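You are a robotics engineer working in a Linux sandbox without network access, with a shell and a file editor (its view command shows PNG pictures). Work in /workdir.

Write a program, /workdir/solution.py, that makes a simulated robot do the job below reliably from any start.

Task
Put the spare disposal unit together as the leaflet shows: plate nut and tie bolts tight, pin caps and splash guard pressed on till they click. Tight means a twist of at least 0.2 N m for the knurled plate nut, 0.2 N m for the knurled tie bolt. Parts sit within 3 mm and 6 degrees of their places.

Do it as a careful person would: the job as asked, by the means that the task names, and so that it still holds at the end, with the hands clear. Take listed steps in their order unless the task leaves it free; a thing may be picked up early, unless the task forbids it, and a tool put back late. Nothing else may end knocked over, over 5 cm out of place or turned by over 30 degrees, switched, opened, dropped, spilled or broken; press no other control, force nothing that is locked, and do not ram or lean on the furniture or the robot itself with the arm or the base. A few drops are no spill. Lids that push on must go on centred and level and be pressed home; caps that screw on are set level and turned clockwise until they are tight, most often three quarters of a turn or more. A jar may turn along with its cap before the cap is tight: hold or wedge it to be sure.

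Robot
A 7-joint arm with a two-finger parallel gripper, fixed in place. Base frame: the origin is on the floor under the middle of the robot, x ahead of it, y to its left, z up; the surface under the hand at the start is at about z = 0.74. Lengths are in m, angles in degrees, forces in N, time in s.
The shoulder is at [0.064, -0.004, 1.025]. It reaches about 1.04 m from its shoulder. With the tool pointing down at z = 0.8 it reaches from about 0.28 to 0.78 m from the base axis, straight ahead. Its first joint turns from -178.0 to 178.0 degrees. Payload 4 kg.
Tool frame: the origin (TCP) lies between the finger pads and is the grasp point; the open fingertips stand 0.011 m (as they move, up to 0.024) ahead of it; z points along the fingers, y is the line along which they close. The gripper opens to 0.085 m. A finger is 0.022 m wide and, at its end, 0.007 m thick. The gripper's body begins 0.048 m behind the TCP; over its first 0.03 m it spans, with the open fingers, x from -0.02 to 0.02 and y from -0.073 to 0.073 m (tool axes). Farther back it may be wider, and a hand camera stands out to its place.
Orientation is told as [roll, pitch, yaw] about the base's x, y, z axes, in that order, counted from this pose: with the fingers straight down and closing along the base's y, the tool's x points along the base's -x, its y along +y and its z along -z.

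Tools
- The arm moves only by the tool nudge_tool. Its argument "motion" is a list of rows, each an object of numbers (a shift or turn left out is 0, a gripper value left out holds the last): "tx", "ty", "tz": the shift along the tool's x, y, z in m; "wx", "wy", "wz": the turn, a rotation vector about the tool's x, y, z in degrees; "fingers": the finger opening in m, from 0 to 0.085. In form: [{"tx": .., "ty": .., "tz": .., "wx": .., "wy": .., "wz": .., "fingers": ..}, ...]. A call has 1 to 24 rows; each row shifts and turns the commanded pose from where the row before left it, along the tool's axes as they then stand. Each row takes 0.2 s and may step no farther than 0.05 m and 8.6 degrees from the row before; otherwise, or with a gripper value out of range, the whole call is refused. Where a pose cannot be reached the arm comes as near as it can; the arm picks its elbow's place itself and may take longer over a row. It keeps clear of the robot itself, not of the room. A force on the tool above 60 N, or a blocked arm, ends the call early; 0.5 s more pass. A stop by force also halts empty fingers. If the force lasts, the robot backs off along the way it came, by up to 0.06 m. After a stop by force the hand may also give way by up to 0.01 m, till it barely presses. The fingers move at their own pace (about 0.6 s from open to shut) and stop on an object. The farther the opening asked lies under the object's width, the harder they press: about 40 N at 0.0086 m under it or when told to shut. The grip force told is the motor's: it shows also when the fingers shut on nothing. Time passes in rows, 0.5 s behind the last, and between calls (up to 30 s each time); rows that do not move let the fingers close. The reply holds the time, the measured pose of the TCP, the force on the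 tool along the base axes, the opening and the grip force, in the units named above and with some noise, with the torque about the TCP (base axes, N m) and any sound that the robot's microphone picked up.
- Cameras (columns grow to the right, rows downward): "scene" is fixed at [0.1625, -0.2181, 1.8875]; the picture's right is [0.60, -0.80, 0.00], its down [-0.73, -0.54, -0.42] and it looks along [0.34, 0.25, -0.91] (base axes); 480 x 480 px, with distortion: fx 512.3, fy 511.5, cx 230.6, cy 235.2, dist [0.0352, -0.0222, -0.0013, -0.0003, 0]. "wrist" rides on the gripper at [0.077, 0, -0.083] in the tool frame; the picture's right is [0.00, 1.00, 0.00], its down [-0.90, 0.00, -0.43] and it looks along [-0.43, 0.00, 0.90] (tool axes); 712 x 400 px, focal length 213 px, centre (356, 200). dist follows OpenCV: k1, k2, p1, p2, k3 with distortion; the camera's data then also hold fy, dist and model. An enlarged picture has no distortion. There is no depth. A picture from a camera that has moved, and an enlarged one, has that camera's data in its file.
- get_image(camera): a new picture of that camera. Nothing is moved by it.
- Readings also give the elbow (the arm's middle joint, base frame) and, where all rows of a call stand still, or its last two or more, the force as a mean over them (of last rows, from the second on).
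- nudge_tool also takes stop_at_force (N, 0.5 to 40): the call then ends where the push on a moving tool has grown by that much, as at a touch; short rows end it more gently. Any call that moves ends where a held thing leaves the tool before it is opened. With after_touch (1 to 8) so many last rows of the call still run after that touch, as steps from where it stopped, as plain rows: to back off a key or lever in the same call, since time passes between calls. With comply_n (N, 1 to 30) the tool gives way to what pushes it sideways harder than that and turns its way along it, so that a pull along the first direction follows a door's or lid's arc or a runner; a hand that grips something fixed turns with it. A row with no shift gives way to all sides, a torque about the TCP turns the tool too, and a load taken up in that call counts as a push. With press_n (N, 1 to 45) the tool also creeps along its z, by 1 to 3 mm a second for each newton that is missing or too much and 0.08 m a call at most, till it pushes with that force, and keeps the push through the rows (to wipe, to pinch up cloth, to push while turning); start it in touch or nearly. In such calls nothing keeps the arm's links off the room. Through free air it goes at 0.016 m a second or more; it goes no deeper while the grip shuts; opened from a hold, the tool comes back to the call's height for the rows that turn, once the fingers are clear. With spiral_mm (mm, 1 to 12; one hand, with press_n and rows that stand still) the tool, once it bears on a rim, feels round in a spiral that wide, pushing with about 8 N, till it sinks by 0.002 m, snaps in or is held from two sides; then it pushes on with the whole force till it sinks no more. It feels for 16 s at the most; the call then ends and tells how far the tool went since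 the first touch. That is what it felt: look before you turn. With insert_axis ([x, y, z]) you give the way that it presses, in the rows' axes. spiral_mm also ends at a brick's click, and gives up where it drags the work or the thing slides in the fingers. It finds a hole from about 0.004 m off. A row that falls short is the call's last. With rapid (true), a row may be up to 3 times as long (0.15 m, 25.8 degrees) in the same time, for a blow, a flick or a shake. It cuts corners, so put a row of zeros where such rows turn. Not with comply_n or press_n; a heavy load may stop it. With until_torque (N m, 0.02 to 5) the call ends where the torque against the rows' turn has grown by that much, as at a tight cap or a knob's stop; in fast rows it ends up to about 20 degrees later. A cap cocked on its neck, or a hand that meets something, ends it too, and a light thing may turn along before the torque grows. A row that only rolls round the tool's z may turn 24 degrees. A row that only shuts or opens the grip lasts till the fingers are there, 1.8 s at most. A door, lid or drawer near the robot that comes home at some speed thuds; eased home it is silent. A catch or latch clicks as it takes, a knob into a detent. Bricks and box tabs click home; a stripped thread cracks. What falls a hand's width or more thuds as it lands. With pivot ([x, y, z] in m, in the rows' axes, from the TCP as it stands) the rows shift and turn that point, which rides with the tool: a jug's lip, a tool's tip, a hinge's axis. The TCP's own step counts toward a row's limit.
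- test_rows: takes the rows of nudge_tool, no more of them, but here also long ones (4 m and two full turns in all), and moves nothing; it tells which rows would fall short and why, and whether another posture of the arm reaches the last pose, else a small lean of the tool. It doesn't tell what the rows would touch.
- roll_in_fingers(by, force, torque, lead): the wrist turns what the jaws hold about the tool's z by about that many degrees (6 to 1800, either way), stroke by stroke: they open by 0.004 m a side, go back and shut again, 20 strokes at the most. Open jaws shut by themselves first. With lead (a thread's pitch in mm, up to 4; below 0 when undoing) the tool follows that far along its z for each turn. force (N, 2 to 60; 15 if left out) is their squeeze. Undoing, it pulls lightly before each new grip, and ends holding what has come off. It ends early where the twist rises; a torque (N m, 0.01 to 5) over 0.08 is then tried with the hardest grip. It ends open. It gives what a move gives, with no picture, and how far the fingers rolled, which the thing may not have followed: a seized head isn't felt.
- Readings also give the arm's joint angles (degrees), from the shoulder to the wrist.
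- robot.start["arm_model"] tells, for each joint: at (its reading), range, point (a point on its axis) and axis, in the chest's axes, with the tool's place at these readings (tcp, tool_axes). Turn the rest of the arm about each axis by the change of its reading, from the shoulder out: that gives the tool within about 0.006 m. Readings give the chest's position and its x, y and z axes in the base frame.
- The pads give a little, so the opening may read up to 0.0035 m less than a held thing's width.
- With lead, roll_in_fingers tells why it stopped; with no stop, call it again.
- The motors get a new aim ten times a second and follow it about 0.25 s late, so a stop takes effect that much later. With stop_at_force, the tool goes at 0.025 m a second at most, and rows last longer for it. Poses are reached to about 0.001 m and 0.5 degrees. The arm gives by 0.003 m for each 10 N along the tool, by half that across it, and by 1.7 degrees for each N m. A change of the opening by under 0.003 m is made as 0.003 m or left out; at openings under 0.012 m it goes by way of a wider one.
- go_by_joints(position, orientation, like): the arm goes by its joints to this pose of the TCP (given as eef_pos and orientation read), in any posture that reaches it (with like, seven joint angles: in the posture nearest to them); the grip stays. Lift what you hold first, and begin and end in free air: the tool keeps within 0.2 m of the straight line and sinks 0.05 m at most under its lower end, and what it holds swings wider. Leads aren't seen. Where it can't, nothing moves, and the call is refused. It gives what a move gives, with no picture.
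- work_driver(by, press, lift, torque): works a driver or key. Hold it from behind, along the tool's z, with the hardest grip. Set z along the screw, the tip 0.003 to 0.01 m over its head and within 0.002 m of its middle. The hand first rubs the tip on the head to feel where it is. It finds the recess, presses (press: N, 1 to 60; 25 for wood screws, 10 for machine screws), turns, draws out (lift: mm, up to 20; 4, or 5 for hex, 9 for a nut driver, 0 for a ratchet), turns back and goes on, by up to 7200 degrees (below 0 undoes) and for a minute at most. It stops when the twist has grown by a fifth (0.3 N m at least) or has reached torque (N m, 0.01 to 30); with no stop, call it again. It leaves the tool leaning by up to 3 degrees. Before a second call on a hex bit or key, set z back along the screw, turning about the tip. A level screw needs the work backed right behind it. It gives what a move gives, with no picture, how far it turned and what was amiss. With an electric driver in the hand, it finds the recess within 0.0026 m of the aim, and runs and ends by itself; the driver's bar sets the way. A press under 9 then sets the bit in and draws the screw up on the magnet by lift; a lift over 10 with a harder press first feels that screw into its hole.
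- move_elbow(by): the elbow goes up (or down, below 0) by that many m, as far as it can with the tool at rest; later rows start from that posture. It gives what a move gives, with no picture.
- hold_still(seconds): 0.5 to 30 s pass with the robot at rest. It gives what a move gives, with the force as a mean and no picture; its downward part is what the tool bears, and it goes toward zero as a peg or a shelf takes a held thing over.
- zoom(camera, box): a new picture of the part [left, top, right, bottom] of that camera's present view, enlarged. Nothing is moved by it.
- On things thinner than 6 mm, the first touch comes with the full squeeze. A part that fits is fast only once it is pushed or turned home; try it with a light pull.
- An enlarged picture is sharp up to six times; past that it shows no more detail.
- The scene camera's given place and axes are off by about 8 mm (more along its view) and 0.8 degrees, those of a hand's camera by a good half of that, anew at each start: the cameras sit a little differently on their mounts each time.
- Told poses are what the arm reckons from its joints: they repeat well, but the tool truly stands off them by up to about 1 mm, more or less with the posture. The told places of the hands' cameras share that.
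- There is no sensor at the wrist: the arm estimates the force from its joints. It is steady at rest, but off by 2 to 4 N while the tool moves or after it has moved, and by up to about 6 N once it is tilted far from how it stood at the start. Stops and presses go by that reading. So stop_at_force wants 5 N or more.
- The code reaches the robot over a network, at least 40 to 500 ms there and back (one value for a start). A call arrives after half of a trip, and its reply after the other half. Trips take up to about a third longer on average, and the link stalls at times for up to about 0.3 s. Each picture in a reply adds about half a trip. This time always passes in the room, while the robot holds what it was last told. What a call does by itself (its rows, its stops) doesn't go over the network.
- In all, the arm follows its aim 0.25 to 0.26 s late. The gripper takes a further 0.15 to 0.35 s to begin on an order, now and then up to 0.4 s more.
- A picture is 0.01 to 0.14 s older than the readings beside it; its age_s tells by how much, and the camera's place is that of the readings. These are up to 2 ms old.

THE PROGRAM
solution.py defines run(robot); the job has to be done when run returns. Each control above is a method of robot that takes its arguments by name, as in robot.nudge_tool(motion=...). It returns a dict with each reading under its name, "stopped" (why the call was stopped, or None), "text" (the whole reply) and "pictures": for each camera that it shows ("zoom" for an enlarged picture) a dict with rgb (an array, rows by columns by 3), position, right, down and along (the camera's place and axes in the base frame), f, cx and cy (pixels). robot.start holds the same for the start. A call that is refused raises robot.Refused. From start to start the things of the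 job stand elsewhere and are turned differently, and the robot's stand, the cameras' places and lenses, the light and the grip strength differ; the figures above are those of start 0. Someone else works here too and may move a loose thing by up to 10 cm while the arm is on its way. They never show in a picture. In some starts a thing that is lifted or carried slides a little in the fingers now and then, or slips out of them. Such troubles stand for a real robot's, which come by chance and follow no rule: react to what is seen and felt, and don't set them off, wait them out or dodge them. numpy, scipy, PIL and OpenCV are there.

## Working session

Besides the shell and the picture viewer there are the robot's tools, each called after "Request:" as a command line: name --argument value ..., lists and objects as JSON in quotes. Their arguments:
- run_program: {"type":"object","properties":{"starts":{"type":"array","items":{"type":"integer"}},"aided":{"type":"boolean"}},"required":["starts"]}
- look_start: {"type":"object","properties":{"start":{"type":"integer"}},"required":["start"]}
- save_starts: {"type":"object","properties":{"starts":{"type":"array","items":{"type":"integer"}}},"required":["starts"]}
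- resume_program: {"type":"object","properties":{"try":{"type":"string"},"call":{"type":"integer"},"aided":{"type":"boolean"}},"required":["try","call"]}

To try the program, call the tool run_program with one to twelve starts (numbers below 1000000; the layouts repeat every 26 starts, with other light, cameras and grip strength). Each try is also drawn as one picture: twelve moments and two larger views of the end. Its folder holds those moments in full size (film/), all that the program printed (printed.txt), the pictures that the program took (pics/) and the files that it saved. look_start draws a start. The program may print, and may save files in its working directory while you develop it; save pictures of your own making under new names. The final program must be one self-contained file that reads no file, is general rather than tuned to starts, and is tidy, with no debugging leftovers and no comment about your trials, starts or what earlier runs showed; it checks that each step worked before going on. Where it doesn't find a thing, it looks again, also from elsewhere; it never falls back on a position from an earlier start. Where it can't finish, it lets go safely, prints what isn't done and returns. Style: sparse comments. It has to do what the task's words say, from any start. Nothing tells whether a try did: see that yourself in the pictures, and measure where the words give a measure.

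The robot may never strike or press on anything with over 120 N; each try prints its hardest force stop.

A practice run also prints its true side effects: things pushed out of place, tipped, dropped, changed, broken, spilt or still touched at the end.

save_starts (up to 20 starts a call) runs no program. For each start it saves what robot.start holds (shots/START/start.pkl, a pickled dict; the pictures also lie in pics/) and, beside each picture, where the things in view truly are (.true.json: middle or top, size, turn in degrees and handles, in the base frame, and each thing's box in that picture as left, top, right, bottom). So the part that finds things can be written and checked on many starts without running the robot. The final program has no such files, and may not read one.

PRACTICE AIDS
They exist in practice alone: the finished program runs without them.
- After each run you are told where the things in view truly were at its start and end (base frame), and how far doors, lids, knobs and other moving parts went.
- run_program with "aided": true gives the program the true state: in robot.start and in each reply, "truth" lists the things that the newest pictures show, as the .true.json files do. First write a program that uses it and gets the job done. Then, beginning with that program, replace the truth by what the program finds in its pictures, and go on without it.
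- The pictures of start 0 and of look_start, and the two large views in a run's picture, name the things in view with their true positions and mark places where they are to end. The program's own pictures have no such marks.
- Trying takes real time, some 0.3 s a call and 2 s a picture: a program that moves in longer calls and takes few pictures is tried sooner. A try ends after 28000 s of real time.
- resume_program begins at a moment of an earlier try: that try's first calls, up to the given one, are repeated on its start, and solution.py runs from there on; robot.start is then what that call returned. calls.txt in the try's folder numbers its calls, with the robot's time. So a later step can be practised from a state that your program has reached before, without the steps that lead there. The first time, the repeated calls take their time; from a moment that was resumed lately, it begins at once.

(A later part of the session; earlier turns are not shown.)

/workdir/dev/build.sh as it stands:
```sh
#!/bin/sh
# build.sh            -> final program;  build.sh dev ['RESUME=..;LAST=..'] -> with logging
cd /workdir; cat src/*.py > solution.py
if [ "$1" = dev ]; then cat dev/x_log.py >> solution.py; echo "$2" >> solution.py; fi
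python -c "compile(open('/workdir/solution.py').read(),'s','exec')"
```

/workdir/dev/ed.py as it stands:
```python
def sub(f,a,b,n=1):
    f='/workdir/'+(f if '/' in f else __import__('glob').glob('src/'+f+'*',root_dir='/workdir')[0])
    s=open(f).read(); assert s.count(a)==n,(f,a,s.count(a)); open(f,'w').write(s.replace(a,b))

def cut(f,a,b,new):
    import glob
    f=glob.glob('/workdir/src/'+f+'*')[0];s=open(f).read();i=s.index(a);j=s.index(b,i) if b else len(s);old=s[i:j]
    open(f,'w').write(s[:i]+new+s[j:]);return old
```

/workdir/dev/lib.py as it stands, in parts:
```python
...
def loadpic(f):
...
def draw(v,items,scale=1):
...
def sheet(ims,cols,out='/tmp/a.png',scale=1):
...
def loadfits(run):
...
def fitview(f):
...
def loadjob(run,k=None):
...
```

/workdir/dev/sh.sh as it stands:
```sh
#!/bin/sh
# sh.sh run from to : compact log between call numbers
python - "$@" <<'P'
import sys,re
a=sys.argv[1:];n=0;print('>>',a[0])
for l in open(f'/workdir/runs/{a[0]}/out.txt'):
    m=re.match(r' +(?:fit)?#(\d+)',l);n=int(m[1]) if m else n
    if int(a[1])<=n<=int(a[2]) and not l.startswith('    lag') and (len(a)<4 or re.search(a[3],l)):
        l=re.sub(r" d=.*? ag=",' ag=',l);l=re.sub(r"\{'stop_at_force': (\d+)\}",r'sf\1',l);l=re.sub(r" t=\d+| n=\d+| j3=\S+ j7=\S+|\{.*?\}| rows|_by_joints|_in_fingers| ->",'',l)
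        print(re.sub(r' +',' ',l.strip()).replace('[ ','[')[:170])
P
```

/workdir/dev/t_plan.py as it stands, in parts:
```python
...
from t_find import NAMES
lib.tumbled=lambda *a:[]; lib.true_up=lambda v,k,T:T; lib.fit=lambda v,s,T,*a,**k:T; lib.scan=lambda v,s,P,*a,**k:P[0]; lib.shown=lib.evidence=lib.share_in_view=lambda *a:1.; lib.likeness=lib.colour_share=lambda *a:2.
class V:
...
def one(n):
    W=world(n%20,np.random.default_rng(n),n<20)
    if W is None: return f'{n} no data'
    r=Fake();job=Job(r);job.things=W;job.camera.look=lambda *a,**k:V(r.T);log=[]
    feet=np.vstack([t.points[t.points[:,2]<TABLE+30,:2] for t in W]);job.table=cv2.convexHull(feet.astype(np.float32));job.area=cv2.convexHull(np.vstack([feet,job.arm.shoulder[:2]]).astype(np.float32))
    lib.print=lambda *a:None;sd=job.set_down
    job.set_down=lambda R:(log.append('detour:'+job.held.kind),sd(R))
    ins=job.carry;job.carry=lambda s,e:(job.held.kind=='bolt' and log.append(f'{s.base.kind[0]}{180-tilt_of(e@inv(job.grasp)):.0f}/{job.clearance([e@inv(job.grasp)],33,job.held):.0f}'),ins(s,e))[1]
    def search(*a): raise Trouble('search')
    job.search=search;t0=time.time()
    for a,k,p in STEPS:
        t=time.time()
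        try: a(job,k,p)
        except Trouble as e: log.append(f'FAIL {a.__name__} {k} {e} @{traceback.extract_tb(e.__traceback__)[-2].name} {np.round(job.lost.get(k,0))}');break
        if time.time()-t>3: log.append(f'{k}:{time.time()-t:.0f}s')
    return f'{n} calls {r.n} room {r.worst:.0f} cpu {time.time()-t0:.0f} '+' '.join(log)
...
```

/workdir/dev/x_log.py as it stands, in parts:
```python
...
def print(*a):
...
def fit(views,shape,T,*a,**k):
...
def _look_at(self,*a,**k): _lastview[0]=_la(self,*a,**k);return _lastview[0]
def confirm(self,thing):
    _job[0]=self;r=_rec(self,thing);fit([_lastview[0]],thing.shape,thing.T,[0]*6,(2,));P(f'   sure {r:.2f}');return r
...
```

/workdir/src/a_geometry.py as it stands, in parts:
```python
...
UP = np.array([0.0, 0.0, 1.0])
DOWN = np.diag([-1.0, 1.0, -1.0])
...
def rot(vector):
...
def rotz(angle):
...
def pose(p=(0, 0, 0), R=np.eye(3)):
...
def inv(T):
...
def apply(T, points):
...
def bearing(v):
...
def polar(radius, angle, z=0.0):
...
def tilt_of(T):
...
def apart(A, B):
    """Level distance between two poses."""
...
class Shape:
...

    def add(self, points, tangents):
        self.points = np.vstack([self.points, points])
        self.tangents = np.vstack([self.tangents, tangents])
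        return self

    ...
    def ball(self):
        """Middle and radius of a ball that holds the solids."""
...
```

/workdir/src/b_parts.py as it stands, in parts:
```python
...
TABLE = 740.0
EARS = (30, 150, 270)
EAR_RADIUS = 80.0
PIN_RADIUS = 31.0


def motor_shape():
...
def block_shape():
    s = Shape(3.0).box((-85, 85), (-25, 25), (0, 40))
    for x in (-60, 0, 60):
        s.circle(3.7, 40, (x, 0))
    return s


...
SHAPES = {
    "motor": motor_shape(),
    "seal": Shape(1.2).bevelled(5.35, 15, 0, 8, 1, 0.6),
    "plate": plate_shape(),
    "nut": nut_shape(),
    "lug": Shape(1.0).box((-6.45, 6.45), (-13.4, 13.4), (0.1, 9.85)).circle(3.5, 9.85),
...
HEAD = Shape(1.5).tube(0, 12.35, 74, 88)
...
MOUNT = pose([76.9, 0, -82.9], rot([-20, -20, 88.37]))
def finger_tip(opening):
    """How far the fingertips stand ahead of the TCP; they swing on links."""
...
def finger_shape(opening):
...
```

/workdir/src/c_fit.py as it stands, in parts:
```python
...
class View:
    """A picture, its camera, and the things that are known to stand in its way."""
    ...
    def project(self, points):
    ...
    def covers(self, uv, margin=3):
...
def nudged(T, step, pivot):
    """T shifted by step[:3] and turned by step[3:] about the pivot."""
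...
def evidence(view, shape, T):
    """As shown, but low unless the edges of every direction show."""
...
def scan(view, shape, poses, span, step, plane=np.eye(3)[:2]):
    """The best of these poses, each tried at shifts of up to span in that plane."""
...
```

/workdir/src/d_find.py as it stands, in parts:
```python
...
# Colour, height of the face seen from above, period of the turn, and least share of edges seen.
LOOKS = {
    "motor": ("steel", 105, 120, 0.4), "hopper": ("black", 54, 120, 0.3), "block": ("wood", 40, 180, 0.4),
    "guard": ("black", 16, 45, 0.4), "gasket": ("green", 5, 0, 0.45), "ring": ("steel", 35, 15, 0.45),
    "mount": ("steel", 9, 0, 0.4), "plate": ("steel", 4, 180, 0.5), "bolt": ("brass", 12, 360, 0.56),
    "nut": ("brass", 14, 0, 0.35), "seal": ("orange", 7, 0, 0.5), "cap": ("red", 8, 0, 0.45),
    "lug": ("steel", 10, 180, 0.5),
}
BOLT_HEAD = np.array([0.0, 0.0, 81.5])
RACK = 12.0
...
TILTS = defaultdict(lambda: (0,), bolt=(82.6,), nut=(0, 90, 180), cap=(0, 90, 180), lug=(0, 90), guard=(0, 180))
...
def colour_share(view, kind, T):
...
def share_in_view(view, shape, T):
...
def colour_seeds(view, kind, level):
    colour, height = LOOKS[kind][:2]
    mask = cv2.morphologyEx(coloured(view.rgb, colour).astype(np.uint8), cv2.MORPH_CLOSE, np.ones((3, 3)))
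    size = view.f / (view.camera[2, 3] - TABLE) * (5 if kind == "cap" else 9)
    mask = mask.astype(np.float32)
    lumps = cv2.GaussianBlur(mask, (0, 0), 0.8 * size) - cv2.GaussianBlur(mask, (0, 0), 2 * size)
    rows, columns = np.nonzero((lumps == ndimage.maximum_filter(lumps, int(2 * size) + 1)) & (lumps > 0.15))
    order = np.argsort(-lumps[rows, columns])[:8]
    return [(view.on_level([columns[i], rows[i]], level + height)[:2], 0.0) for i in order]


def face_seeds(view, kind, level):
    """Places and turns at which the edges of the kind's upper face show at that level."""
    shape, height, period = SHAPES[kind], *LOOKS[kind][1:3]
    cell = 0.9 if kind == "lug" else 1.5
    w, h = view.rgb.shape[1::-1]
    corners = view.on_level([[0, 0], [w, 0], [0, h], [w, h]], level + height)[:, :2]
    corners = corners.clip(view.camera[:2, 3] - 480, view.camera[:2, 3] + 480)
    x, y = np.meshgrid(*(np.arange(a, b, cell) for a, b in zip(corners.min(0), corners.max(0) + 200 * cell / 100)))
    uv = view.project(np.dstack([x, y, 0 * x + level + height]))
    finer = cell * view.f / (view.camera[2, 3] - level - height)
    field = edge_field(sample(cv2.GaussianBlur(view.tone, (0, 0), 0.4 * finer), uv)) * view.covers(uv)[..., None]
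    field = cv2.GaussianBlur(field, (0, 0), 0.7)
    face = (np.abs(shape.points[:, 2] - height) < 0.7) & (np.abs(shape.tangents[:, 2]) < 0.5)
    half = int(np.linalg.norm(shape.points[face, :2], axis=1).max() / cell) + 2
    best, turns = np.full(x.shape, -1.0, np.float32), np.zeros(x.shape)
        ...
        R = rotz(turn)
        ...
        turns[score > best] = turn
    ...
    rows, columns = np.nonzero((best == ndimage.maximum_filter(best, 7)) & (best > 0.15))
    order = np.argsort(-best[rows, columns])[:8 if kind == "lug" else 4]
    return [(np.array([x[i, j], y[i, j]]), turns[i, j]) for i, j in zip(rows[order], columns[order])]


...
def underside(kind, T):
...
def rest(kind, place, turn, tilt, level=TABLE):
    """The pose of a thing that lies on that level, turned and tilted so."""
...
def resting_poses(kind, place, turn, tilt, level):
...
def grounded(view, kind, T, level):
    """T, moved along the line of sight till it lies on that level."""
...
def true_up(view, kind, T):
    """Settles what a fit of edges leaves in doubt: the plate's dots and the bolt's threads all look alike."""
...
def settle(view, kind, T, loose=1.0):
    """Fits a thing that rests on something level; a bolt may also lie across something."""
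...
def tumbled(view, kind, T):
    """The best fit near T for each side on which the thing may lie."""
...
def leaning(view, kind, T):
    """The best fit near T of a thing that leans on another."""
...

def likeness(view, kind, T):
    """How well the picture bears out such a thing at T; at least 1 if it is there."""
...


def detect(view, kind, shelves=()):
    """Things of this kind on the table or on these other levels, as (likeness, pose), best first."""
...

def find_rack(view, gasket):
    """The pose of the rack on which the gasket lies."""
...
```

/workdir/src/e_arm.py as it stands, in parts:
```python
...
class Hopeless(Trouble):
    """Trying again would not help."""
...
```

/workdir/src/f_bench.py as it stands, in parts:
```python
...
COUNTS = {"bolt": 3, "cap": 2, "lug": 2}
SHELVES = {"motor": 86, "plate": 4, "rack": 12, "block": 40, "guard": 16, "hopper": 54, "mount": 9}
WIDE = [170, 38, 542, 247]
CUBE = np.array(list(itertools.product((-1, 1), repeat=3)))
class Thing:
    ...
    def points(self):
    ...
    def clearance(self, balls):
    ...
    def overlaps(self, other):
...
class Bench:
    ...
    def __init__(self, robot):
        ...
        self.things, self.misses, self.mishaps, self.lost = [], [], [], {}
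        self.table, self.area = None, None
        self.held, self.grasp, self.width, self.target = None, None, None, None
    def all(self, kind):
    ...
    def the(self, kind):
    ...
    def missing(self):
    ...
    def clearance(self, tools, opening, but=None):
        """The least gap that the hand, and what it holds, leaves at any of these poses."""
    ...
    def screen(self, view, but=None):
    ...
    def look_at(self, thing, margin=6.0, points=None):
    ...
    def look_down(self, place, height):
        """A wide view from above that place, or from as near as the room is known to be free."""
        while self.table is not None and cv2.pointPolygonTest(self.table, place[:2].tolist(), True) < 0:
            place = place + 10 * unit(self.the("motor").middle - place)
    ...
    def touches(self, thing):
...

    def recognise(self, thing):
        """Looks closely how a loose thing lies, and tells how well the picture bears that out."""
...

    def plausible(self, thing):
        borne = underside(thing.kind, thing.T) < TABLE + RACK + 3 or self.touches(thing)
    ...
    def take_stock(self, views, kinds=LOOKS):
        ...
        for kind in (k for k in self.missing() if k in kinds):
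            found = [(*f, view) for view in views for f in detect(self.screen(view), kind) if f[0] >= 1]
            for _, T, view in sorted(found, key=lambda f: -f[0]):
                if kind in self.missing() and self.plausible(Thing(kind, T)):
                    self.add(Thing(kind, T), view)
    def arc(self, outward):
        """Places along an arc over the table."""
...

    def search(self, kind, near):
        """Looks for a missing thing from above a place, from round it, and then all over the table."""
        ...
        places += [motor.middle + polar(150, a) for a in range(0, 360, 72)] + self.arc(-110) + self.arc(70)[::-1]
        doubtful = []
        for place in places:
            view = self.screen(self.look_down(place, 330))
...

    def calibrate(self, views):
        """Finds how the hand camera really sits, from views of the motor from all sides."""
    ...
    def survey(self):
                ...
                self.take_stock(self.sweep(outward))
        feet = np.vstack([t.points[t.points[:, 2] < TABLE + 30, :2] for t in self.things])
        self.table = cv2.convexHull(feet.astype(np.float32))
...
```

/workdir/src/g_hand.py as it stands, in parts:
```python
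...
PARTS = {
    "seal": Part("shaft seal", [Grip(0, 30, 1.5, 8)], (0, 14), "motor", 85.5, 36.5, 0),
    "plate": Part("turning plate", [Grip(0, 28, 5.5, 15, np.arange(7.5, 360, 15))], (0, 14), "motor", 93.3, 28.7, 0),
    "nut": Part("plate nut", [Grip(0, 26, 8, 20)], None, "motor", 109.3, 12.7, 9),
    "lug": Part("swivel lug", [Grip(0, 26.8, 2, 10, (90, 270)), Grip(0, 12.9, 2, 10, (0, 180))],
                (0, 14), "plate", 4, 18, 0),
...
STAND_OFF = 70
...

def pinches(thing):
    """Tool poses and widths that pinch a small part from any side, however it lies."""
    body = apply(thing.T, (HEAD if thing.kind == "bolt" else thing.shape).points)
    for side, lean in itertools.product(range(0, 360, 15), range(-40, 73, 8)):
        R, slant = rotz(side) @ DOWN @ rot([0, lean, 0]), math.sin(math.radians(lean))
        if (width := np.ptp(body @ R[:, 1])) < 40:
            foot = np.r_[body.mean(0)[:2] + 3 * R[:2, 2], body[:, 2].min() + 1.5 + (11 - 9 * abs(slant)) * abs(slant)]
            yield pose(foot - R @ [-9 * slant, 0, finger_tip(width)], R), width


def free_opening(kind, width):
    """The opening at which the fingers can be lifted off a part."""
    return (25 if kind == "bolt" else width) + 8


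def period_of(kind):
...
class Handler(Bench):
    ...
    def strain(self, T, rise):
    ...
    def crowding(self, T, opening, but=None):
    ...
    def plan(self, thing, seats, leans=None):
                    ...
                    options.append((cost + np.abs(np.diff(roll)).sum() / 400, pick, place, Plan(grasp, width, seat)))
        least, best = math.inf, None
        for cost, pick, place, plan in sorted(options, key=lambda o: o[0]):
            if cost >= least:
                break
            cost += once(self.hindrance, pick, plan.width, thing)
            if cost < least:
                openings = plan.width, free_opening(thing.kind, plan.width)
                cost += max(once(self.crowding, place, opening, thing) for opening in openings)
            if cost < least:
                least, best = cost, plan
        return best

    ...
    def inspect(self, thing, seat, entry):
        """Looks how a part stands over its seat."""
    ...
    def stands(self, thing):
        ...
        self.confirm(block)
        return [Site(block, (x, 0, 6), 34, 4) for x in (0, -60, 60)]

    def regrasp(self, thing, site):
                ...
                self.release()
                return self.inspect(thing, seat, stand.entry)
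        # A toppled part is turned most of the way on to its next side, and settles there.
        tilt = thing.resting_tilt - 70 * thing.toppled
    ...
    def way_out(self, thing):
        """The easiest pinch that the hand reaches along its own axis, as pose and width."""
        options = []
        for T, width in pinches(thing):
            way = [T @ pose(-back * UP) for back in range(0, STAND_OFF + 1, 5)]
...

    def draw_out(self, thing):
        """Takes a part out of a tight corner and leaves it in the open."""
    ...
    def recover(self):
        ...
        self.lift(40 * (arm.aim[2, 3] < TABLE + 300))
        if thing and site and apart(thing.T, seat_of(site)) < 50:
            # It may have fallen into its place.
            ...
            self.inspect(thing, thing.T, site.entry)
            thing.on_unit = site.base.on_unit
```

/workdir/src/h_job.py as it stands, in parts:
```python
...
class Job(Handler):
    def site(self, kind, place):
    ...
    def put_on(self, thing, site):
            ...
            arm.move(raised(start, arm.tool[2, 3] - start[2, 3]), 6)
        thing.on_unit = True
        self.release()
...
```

View /tmp/a.png

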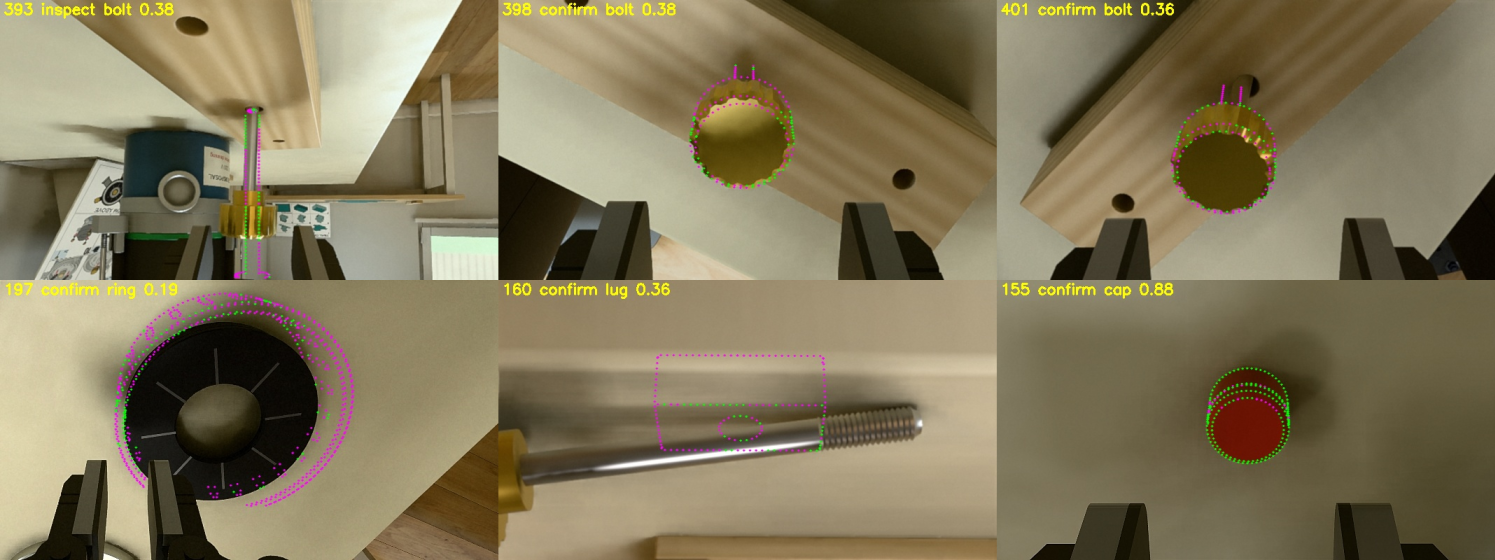

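```bash
cd /workdir/dev && ./sh.sh 020_start6 188 204 'fit|sf|f=5.0' | uniq -w8 | cut -c1-120; cat > t_surv.py <<'E'
from lib import *
def views(run,job,n=7):
    V=[]
    for f in sorted(glob.glob(f'/workdir/runs/{run}/pics/0*_zoom.png'))[:n]:
        p=loadpic(f);p['position']=np.array(p['position'])+np.median(job.camera.offsets,axis=0)
        v=View(p,job.camera.correction);v.screens=[(finger_shape(85),v.told@inv(MOUNT),.6)];V.append(v)
    return V
def one(run):
    job=loadjob(run,0);V=views(run,job);tr=[t for f in loadfits(run) for t in f['truth']]+pickle.load(open(f'/workdir/runs/{run}/start.pkl','rb'))['truth']
    old=job.things;job.things=[t for t in old if t.kind in('motor','leaflet','gasket','rack')];out=[]
    for k in job.missing():
        C=np.array([t['centre'] for t in tr if (PARTS[k].name if k in PARTS else k) in t['name']])*1000
        ok=lambda T:np.linalg.norm(C-Thing(k,T).middle,axis=1).min()<(30 if k=='hopper' else 8)
        F=sorted([f for v in V for f in detect(job.screen(v),k)],key=lambda f:-f[0]);good=[];bad=[0]
        for s,T in F:
            if job.plausible(Thing(k,T)):
                if ok(T): good.append(s);job.things.append(Thing(k,T))
                else: bad.append(s)
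        out.append((k,(good+[0,0,0])[COUNTS.get(k,1)-1],max(bad)))
    return out
if __name__=='__main__':
    from multiprocessing import Pool
    cv2.setNumThreads(1)
    runs=[d.split('/')[-1] for d in sorted(glob.glob('/workdir/runs/'+sys.argv[1]))];print(*[r[9:] for r in runs])
    for col in zip(*Pool(2).map(one,runs)): print(col[0][0],*[f'{g:.2f}/{b:.2f}' for _,g,b in col])
E
time python t_surv.py '020*'
```

```text
>> 020_start6
fit#188 confirm cap [470.41 200.5 751.87] tilt 0.0 yaw -0.0 ag=0.58 err=[2.4 0.5 12.4]
fit#192 confirm cap [464.51 205.71 751.67] tilt 0.0 yaw -0.0 ag=0.53 err=[-3.5 5.7 12.2]
#195 1 f=5.0 [464.3 206.2 779.2] F[0.1, -0.4, 0.8] w=4.8/0
fit#202 confirm cap [467.82 200.52 751.81] tilt 0.0 yaw 0.0 ag=0.65 err=[-0.2 0.5 12.3]
1 10 11 13 3 4 44 45 5 6 7 8
hopper 2.51/0.95 2.74/1.22 2.64/1.15 2.76/1.11 2.87/1.11 2.92/0.00 3.03/1.19 3.08/1.28 2.73/1.22 2.85/1.01 2.66/1.12 2.78/1.10
block 1.77/1.17 2.13/1.02 2.17/1.09 2.03/0.97 2.04/1.18 2.14/1.43 2.18/1.12 2.34/1.19 2.16/1.33 2.30/1.27 1.91/1.15 1.98/1.51
guard 2.17/1.12 2.31/0.87 2.33/0.72 2.33/1.16 2.19/0.75 2.39/0.72 2.35/0.84 2.43/0.83 2.32/0.99 2.33/0.78 2.23/0.95 2.30/0.77
ring 1.72/0.90 1.70/0.96 1.93/0.96 1.84/0.88 1.70/0.91 1.82/0.97 1.82/0.93 0.00/1.11 1.96/0.93 1.83/1.12 1.75/1.06 1.85/1.08
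mount 2.09/0.00 2.33/1.35 2.40/0.85 2.35/0.00 2.28/1.19 2.21/1.29 2.29/1.27 2.15/1.42 2.41/1.50 2.36/0.75 2.22/1.28 2.25/1.19
plate 1.88/0.42 1.90/0.48 1.80/0.46 1.96/0.56 1.83/0.66 1.90/0.68 1.91/0.54 1.90/0.98 1.94/0.54 1.93/0.45 1.79/0.45 1.90/0.60
bolt 1.27/0.72 1.24/0.93 1.43/0.75 1.33/0.86 1.32/0.86 1.49/0.89 1.41/0.95 1.24/0.91 1.28/0.89 1.40/0.97 1.45/0.88 1.44/0.90
nut 2.34/1.05 2.52/1.39 2.36/1.15 2.38/1.27 2.47/1.25 2.63/1.33 2.33/1.53 2.50/1.21 2.27/1.19 2.37/1.15 2.54/1.22 2.42/1.27
seal 1.64/0.73 1.96/0.00 1.83/0.77 1.89/0.73 1.82/0.58 1.87/0.94 1.85/0.84 1.94/0.77 1.82/0.74 1.89/0.74 1.75/0.96 1.94/0.00
cap 2.13/0.00 1.70/0.00 2.13/0.00 2.10/0.00 2.13/0.00 1.86/0.00 2.17/0.00 1.84/0.00 1.43/0.00 2.01/0.00 1.99/0.00 1.78/0.00
lug 0.00/0.82 1.86/1.05 1.91/1.22 1.87/0.94 1.85/1.37 1.92/1.60 1.93/1.28 1.90/1.24 1.87/1.19 1.76/1.48 1.84/0.92 1.86/1.07
real	3m30.314s
user	6m52.000s
sys	0m1.426s
```

```bash
cd /workdir/dev && cat > /tmp/e.py <<'E'
from ed import sub,cut
cut('d_','LOOKS = {','BOLT_HEAD =','''LOOKS = {
    "motor": ("steel", 105, 120, 0.4), "hopper": ("black", 54, 120, 0.53), "block": ("wood", 40, 180, 0.63),
    "guard": ("black", 16, 45, 0.63), "gasket": ("green", 5, 0, 0.58), "ring": ("steel", 35, 15, 0.62),
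    "mount": ("steel", 9, 0, 0.68), "plate": ("steel", 4, 180, 0.66), "bolt": ("brass", 12, 360, 0.6),
    "nut": ("brass", 14, 0, 0.62), "seal": ("orange", 7, 0, 0.6), "cap": ("red", 8, 0, 0.45),
    "lug": ("steel", 10, 180, 0.78),
}
''')
sub('d_','    order = np.argsort(-lumps[rows, columns])[:8]\n','    order = np.argsort(-lumps[rows, columns])[:30]\n')
sub('d_','[:8 if kind == "lug" else 4]\n','[:30]\n')
cut('d_','def likeness(','def find_rack','''def standing(view, T):
    """The best fit near T of a bolt that stands in a hole, where it has some play."""
    shape, pivot = SHAPES["bolt"], apply(T, 17 * UP)
    poses = [nudged(T, np.r_[0, 0, 0, x, y, 0], pivot) for x, y in itertools.product(np.arange(-3.5, 4, 0.5), repeat=2)]
    return fit([view], shape, scan(view, shape, poses, 1, 0.5), [0.5, 0.5, 0.5, 1, 1, 0], pivot=pivot)


def detect(view, kind, shelves=()):
    """Things of this kind on the table or on these other levels, as (evidence, pose), best first."""
    shape, found = SHAPES[kind], []
    seeds = colour_seeds if kind in ("bolt", "nut", "seal", "cap") else face_seeds
    for level in {TABLE, TABLE + RACK * (kind == "gasket"), *shelves}:
        in_view = ((place, turn) for place, turn in seeds(view, kind, level)
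                   if share_in_view(view, HEAD if kind == "bolt" else shape,
                                    rest(kind, place, turn, TILTS[kind][0], level)) > 0.4)
        for place, turn in itertools.islice(in_view, 8 if shape.ball[1] < 46 else 4):
            poses = resting_poses(kind, place, turn, TILTS[kind][0], level)
            if kind != "bolt" and colour_share(view, kind, poses[0]) < 0.25:
                continue
            T = settle(view, kind, scan(view, shape, poses, 6, 1.2), 6.0)
            seen = share_in_view(view, shape, T)
            if seen > 0.55 and colour_share(view, kind, T) > 0.4:
                score = evidence(view, shape, T) * (0.55 + 0.45 * seen) - 0.009 * abs(T[2, 3] - poses[0][2, 3])
                found.append((score, T if kind == "bolt" else grounded(view, kind, T, level)))
    return sorted(found, key=lambda f: -f[0])


''')
cut('f_','    def recognise(','    def confirm(','''    def postures(self, view, thing):
        """The fit for each way in which a thing may lie, with a bonus for the likelier ones."""
        kind = thing.kind
        if kind == "bolt" and tilt_of(thing.T) < 20:
            return [(0, standing(view, thing.T))]
        T = settle(view, kind, scan(view, thing.shape, [thing.T], 6, 0.6))
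        sides = list(tumbled(view, kind, T))
        fits = [(0.03, settle(view, kind, true_up(view, kind, T))), *((0, T) for T in sides)]
        if kind != "block" and self.touches(thing):
            fits += [(-0.08, leaning(view, kind, T)) for T in sides]
        return fits

    def recognise(self, thing):
        """Looks closely how a loose thing lies, and tells how well the picture bears that out."""
        view, kind, shape = self.look_at(thing, 10), thing.kind, thing.shape
        fits = [(evidence(view, shape, T) * min(1, share_in_view(view, shape, T) / 0.6), bonus, T)
                for bonus, T in self.postures(view, thing)]
        score, _, thing.T = max(fits, key=lambda f: f[0] + f[1])
        return score + LEEWAY.get(kind, 0) - 0.2 * (colour_share(view, kind, thing.T) < 0.3)

''')
sub('f_','WIDE = [','# Many things look a little like the plain lug, and knurled edges show poorly from near.\nLEEWAY = {"lug": -0.15, "nut": 0.05, "bolt": 0.05}\nWIDE = [')
cut('f_','    def plausible(','    def add(','''    def borne(self, thing):
        return underside(thing.kind, thing.T) < TABLE + 3 + RACK * (thing.kind == "gasket") or self.touches(thing)

    def plausible(self, thing):
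        return self.borne(thing) and not any(thing.overlaps(t) for t in self.things)

''')
sub('f_','''            found = [(*f, view) for view in views for f in detect(self.screen(view), kind) if f[0] >= 1]
            for _, T, view in sorted(found, key=lambda f: -f[0]):
                if kind in self.missing() and''','''            found = [(*f, view) for view in views for f in detect(self.screen(view), kind)]
            for score, T, view in sorted(found, key=lambda f: -f[0]):
                if score > LOOKS[kind][3] and kind in self.missing() and''')
sub('f_','''    def search(self, kind, near):''','''    def candidates(self, view, kind):
        """What may be such a thing in a wide view."""
        shelves = [round(t.T[2, 3]) + SHELVES[t.kind] for t in self.things
                   if t.kind in SHELVES and view.covers(view.project(t.middle))]
        things = [Thing(kind, T) for score, T in detect(view, kind, shelves) if score > 0.38 * LOOKS[kind][3]]
        things = list(filter(self.borne, things))[:3]
        if kind == "bolt":
            holes = [block.T @ pose((x, 0, 6)) for block in self.all("block") for x in BLOCK_HOLES]
            holes += [self.the("motor").T @ pose(polar(EAR_RADIUS, ear, 102)) for ear in EARS]
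            things += [Thing(kind, T) for T in holes if colour_share(view, kind, T) > 0.4]
        return things

    def search(self, kind, near):''')
cut('f_','        doubtful = []\n','    def calibrate','''        seen = [(-math.inf, None, None)]
        for place in places:
            view = self.screen(self.look_down(place, 330))
            for thing in self.candidates(view, kind):
                if (score := self.recognise(thing)) > 0.42 and self.plausible(thing):
                    misses = sum(k == kind and apart(T, thing.T) < 8 for k, T in self.misses)
                    seen.append((score - 0.04 * misses, thing, view))
                if seen[-1][0] > 0.7:
                    break
            score, thing, view = max(seen, key=lambda s: s[0])
            if score > 0.54:
                break
        if not thing:
            raise Hopeless("it was not found")
        self.add(thing, view)

''')
sub('f_','self.table, self.area = None, None','self.table, self.air, self.area = None, None, None')
sub('f_','while self.table is not None and cv2.pointPolygonTest(self.table,','while self.air is not None and cv2.pointPolygonTest(self.air,')
cut('f_','        feet = np.vstack(',None,'''        self.mark_out()
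        while self.missing():
            self.search(self.missing()[0], None)
            self.mark_out()

    def mark_out(self):
        """Outlines the table, the air that the camera may enter, and the area for the wrist."""
        feet = np.vstack([t.points[t.points[:, 2] < TABLE + 30] for t in self.things])
        self.table, self.air, self.area = (cv2.convexHull(np.vstack([feet, *more])[:, :2].astype(np.float32))
                                           for more in ([], self.arc(0), [self.arm.shoulder]))


''')
sub('b_','    for x in (-60, 0, 60):\n','    for x in BLOCK_HOLES:\n')
sub('b_','PIN_RADIUS = 31.0\n','PIN_RADIUS = 31.0\nBLOCK_HOLES = (0, -60, 60)\n')
sub('g_','for x in (0, -60, 60)]','for x in BLOCK_HOLES]')
sub('g_','''                return self.inspect(thing, seat, stand.entry)
''','''                thing.T = seat
                return
''')
sub('g_','if thing and site and apart(','if thing and site and site.base.on_unit and apart(')
sub('g_','thing.on_unit = site.base.on_unit','thing.on_unit = True')
cut('g_','def pinches(','def free_opening','''def pinches(thing):
    """Tool poses that pinch a small part from any side, however it lies, with their widths and bites."""
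    body = apply(thing.T, (HEAD if thing.kind == "bolt" else thing.shape).points)
    for side, lean in itertools.product(range(0, 360, 15), range(-40, 73, 8)):
        R, slant = rotz(bearing(thing.T[:, 1]) + side) @ DOWN @ rot([0, lean, 0]), math.sin(math.radians(lean))
        width = np.ptp(body @ R[:, 1])
        foot = np.r_[body.mean(0)[:2] + 3 * R[:2, 2], body[:, 2].min() + 1.5 + (11 - 9 * abs(slant)) * abs(slant)]
        for back in range(0, 21, 4) if width < 40 else ():
            tip = foot - R @ [-9 * slant, 0, back]
            held = (body - tip) @ R
            if (bite := -held[np.abs(held[:, 0]) < 10, 2].min(initial=0)) > 3:
                yield pose(tip - finger_tip(width) * R[:, 2], R), width, bite


''')
cut('g_','        options = []\n        for T, width in pinches','    def draw_out','''        least, best = math.inf, None
        for T, width, bite in pinches(thing):
            way = [T @ pose(-back * UP) for back in range(0, STAND_OFF + 1, 5)]
            cost = self.strain(T, 0) + self.strain(way[-1], 45) + 0.7 * max(0, 12 - bite)
            if cost < least and min(self.clearance([T], width + more, thing) for more in (0, 9)) >= 0:
                if (room := self.clearance(way, width + 9)) >= 0:
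                    cost += self.crowding(way[-1], width + 9) + 2 * max(0, 3 - room)
                    least, best = (cost, (T, width)) if cost < least else (least, best)
        return best

''')
sub('dev/t_plan.py',"lib.tumbled=","lib.standing=lambda v,T:T; lib.tumbled=")
sub('dev/t_plan.py',"job.area=cv2","job.air=job.table;job.area=cv2")
E
PYTHONPATH=. python /tmp/e.py; ./build.sh dev; cat > /tmp/t1.py <<'E'
exec(open('lib.py').read())
import time
print({k:round(s.ball[1]) for k,s in SHAPES.items()})
sh=SHAPES['bolt'];ims=[]
for f in loadfits('01[4-8]*')+loadfits('020*'):
    if f['kind']=='bolt' and f['who']=='confirm' and tilt_of(f['T'])<20:
        v=fitview(f);B=[T for k,T in f['screens'] if k=='block'][0]
        T0=min((B@pose((x,0,6)) for x in BLOCK_HOLES),key=lambda T:apart(T,f['T']));T=standing(v,T0)
        c=min((1000*np.array(t['centre'])-apply(T,44*UP) for t in f['truth'] if 'tie bolt' in t['name']),key=np.linalg.norm)
        print(f['run'],f['n'],round(tilt_of(T),1),c,np.array([evidence(v,sh,T),share_in_view(v,sh,T),colour_share(v,'bolt',T)]));ims.append(draw(v,[(sh,T)],2)[150:650,450:950])
sheet(ims[:3],3)
job=loadjob('020_start6');t=[t for t in job.all('bolt') if not t.on_unit][0];print(t.middle,bearing(t.T[:,2]),apply(inv(job.the('block').T)@t.T,[[0,0,0],[0,0,81]]))
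t0=time.time();w=job.way_out(t);print(w and (inv(t.T)@w[0],w[1],180-tilt_of(w[0]),job.clearance([w[0]],w[1]+9)),time.time()-t0)
E
python /tmp/t1.py
```

```text
{'motor': 111, 'seal': 15, 'plate': 46, 'nut': 16, 'lug': 16, 'cap': 8, 'ring': 54, 'gasket': 62, 'hopper': 102, 'bolt': 45, 'mount': 56, 'guard': 49, 'block': 91, 'rack': 83, 'leaflet': 265}
014_start12 398 4.9 [187.6   68.49  96.53] [0. 0. 0.]
014_start2 470 4.9 [ 67.07 138.06  96.47] [0. 0. 0.]
014_start9 451 4.9 [ 65.91 137.94  90.15] [0. 0. 0.]
020_start3 401 4.9 [-0.39  0.24 -0.15] [0.51 0.81 0.97]
020_start6 377 1.5 [-0.9  -1.32 -0.35] [0.54 0.81 0.99]
020_start8 398 5.0 [ 0.72 -0.7  -0.17] [0.57 0.81 0.97]Traceback (most recent call last):
  File "/tmp/t1.py", line 12, in <module>
    job=loadjob('020_start6');t=[t for t in job.all('bolt') if not t.on_unit][0];print(t.middle,bearing(t.T[:,2]),apply(inv(job.the('block').T)@t.T,[[0,0,0],[0,0,81]]))
                                ~~~~~~~~~~~~~~~~~~~~~~~~~~~~~~~~~~~~~~~~~~~~~^^^
IndexError: list index out of range
```

View /tmp/a.png

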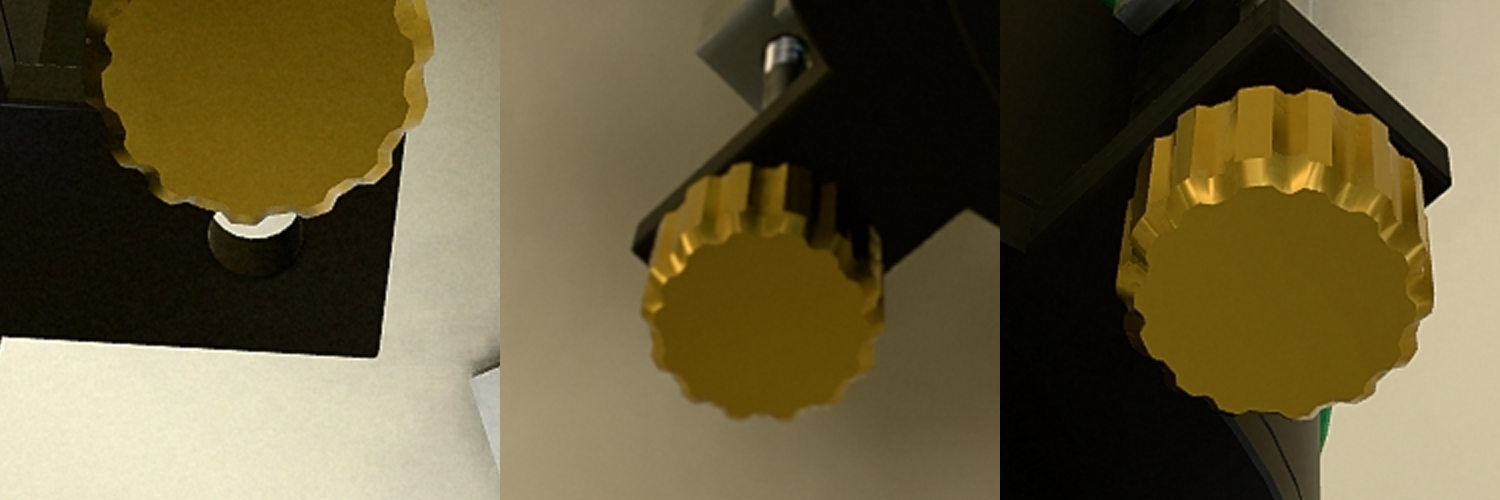

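```bash
cd /workdir; ls; ls dev dev/src 2>/dev/null; wc -l src/*.py dev/src/*.py 2>/dev/null; cat dev/build.sh
```

```text
dev
keep
mont.py
pics
runs
shots
solution.py
src
start0
dev:
X0.npy
ba0.py
bolts.pkl
build.sh
cal8.pkl
drops.py
ed.py
exp1.py
exp2.py
lib.py
meas.py
meas2.py
meas3.py
ov.sh
sh.sh
sheet.py
t1.py
t2.py
t_drop.py
t_find.py
t_leaf.py
t_plan.py
t_reach.py
t_stock.py
t_surv.py
tr.sh
x_cal.py
x_drop.py
x_hand.py
x_log.py
x_survey.py
  186 src/a_geometry.py
  174 src/b_parts.py
  202 src/c_fit.py
  232 src/d_find.py
  182 src/e_arm.py
  303 src/f_bench.py
  381 src/g_hand.py
  156 src/h_job.py
 1816 total
#!/bin/sh
# build.sh            -> final program;  build.sh dev ['RESUME=..;LAST=..'] -> with logging
cd /workdir; cat src/*.py > solution.py
if [ "$1" = dev ]; then cat dev/x_log.py >> solution.py; echo "$2" >> solution.py; fi
python -c "compile(open('/workdir/solution.py').read(),'s','exec')"
```

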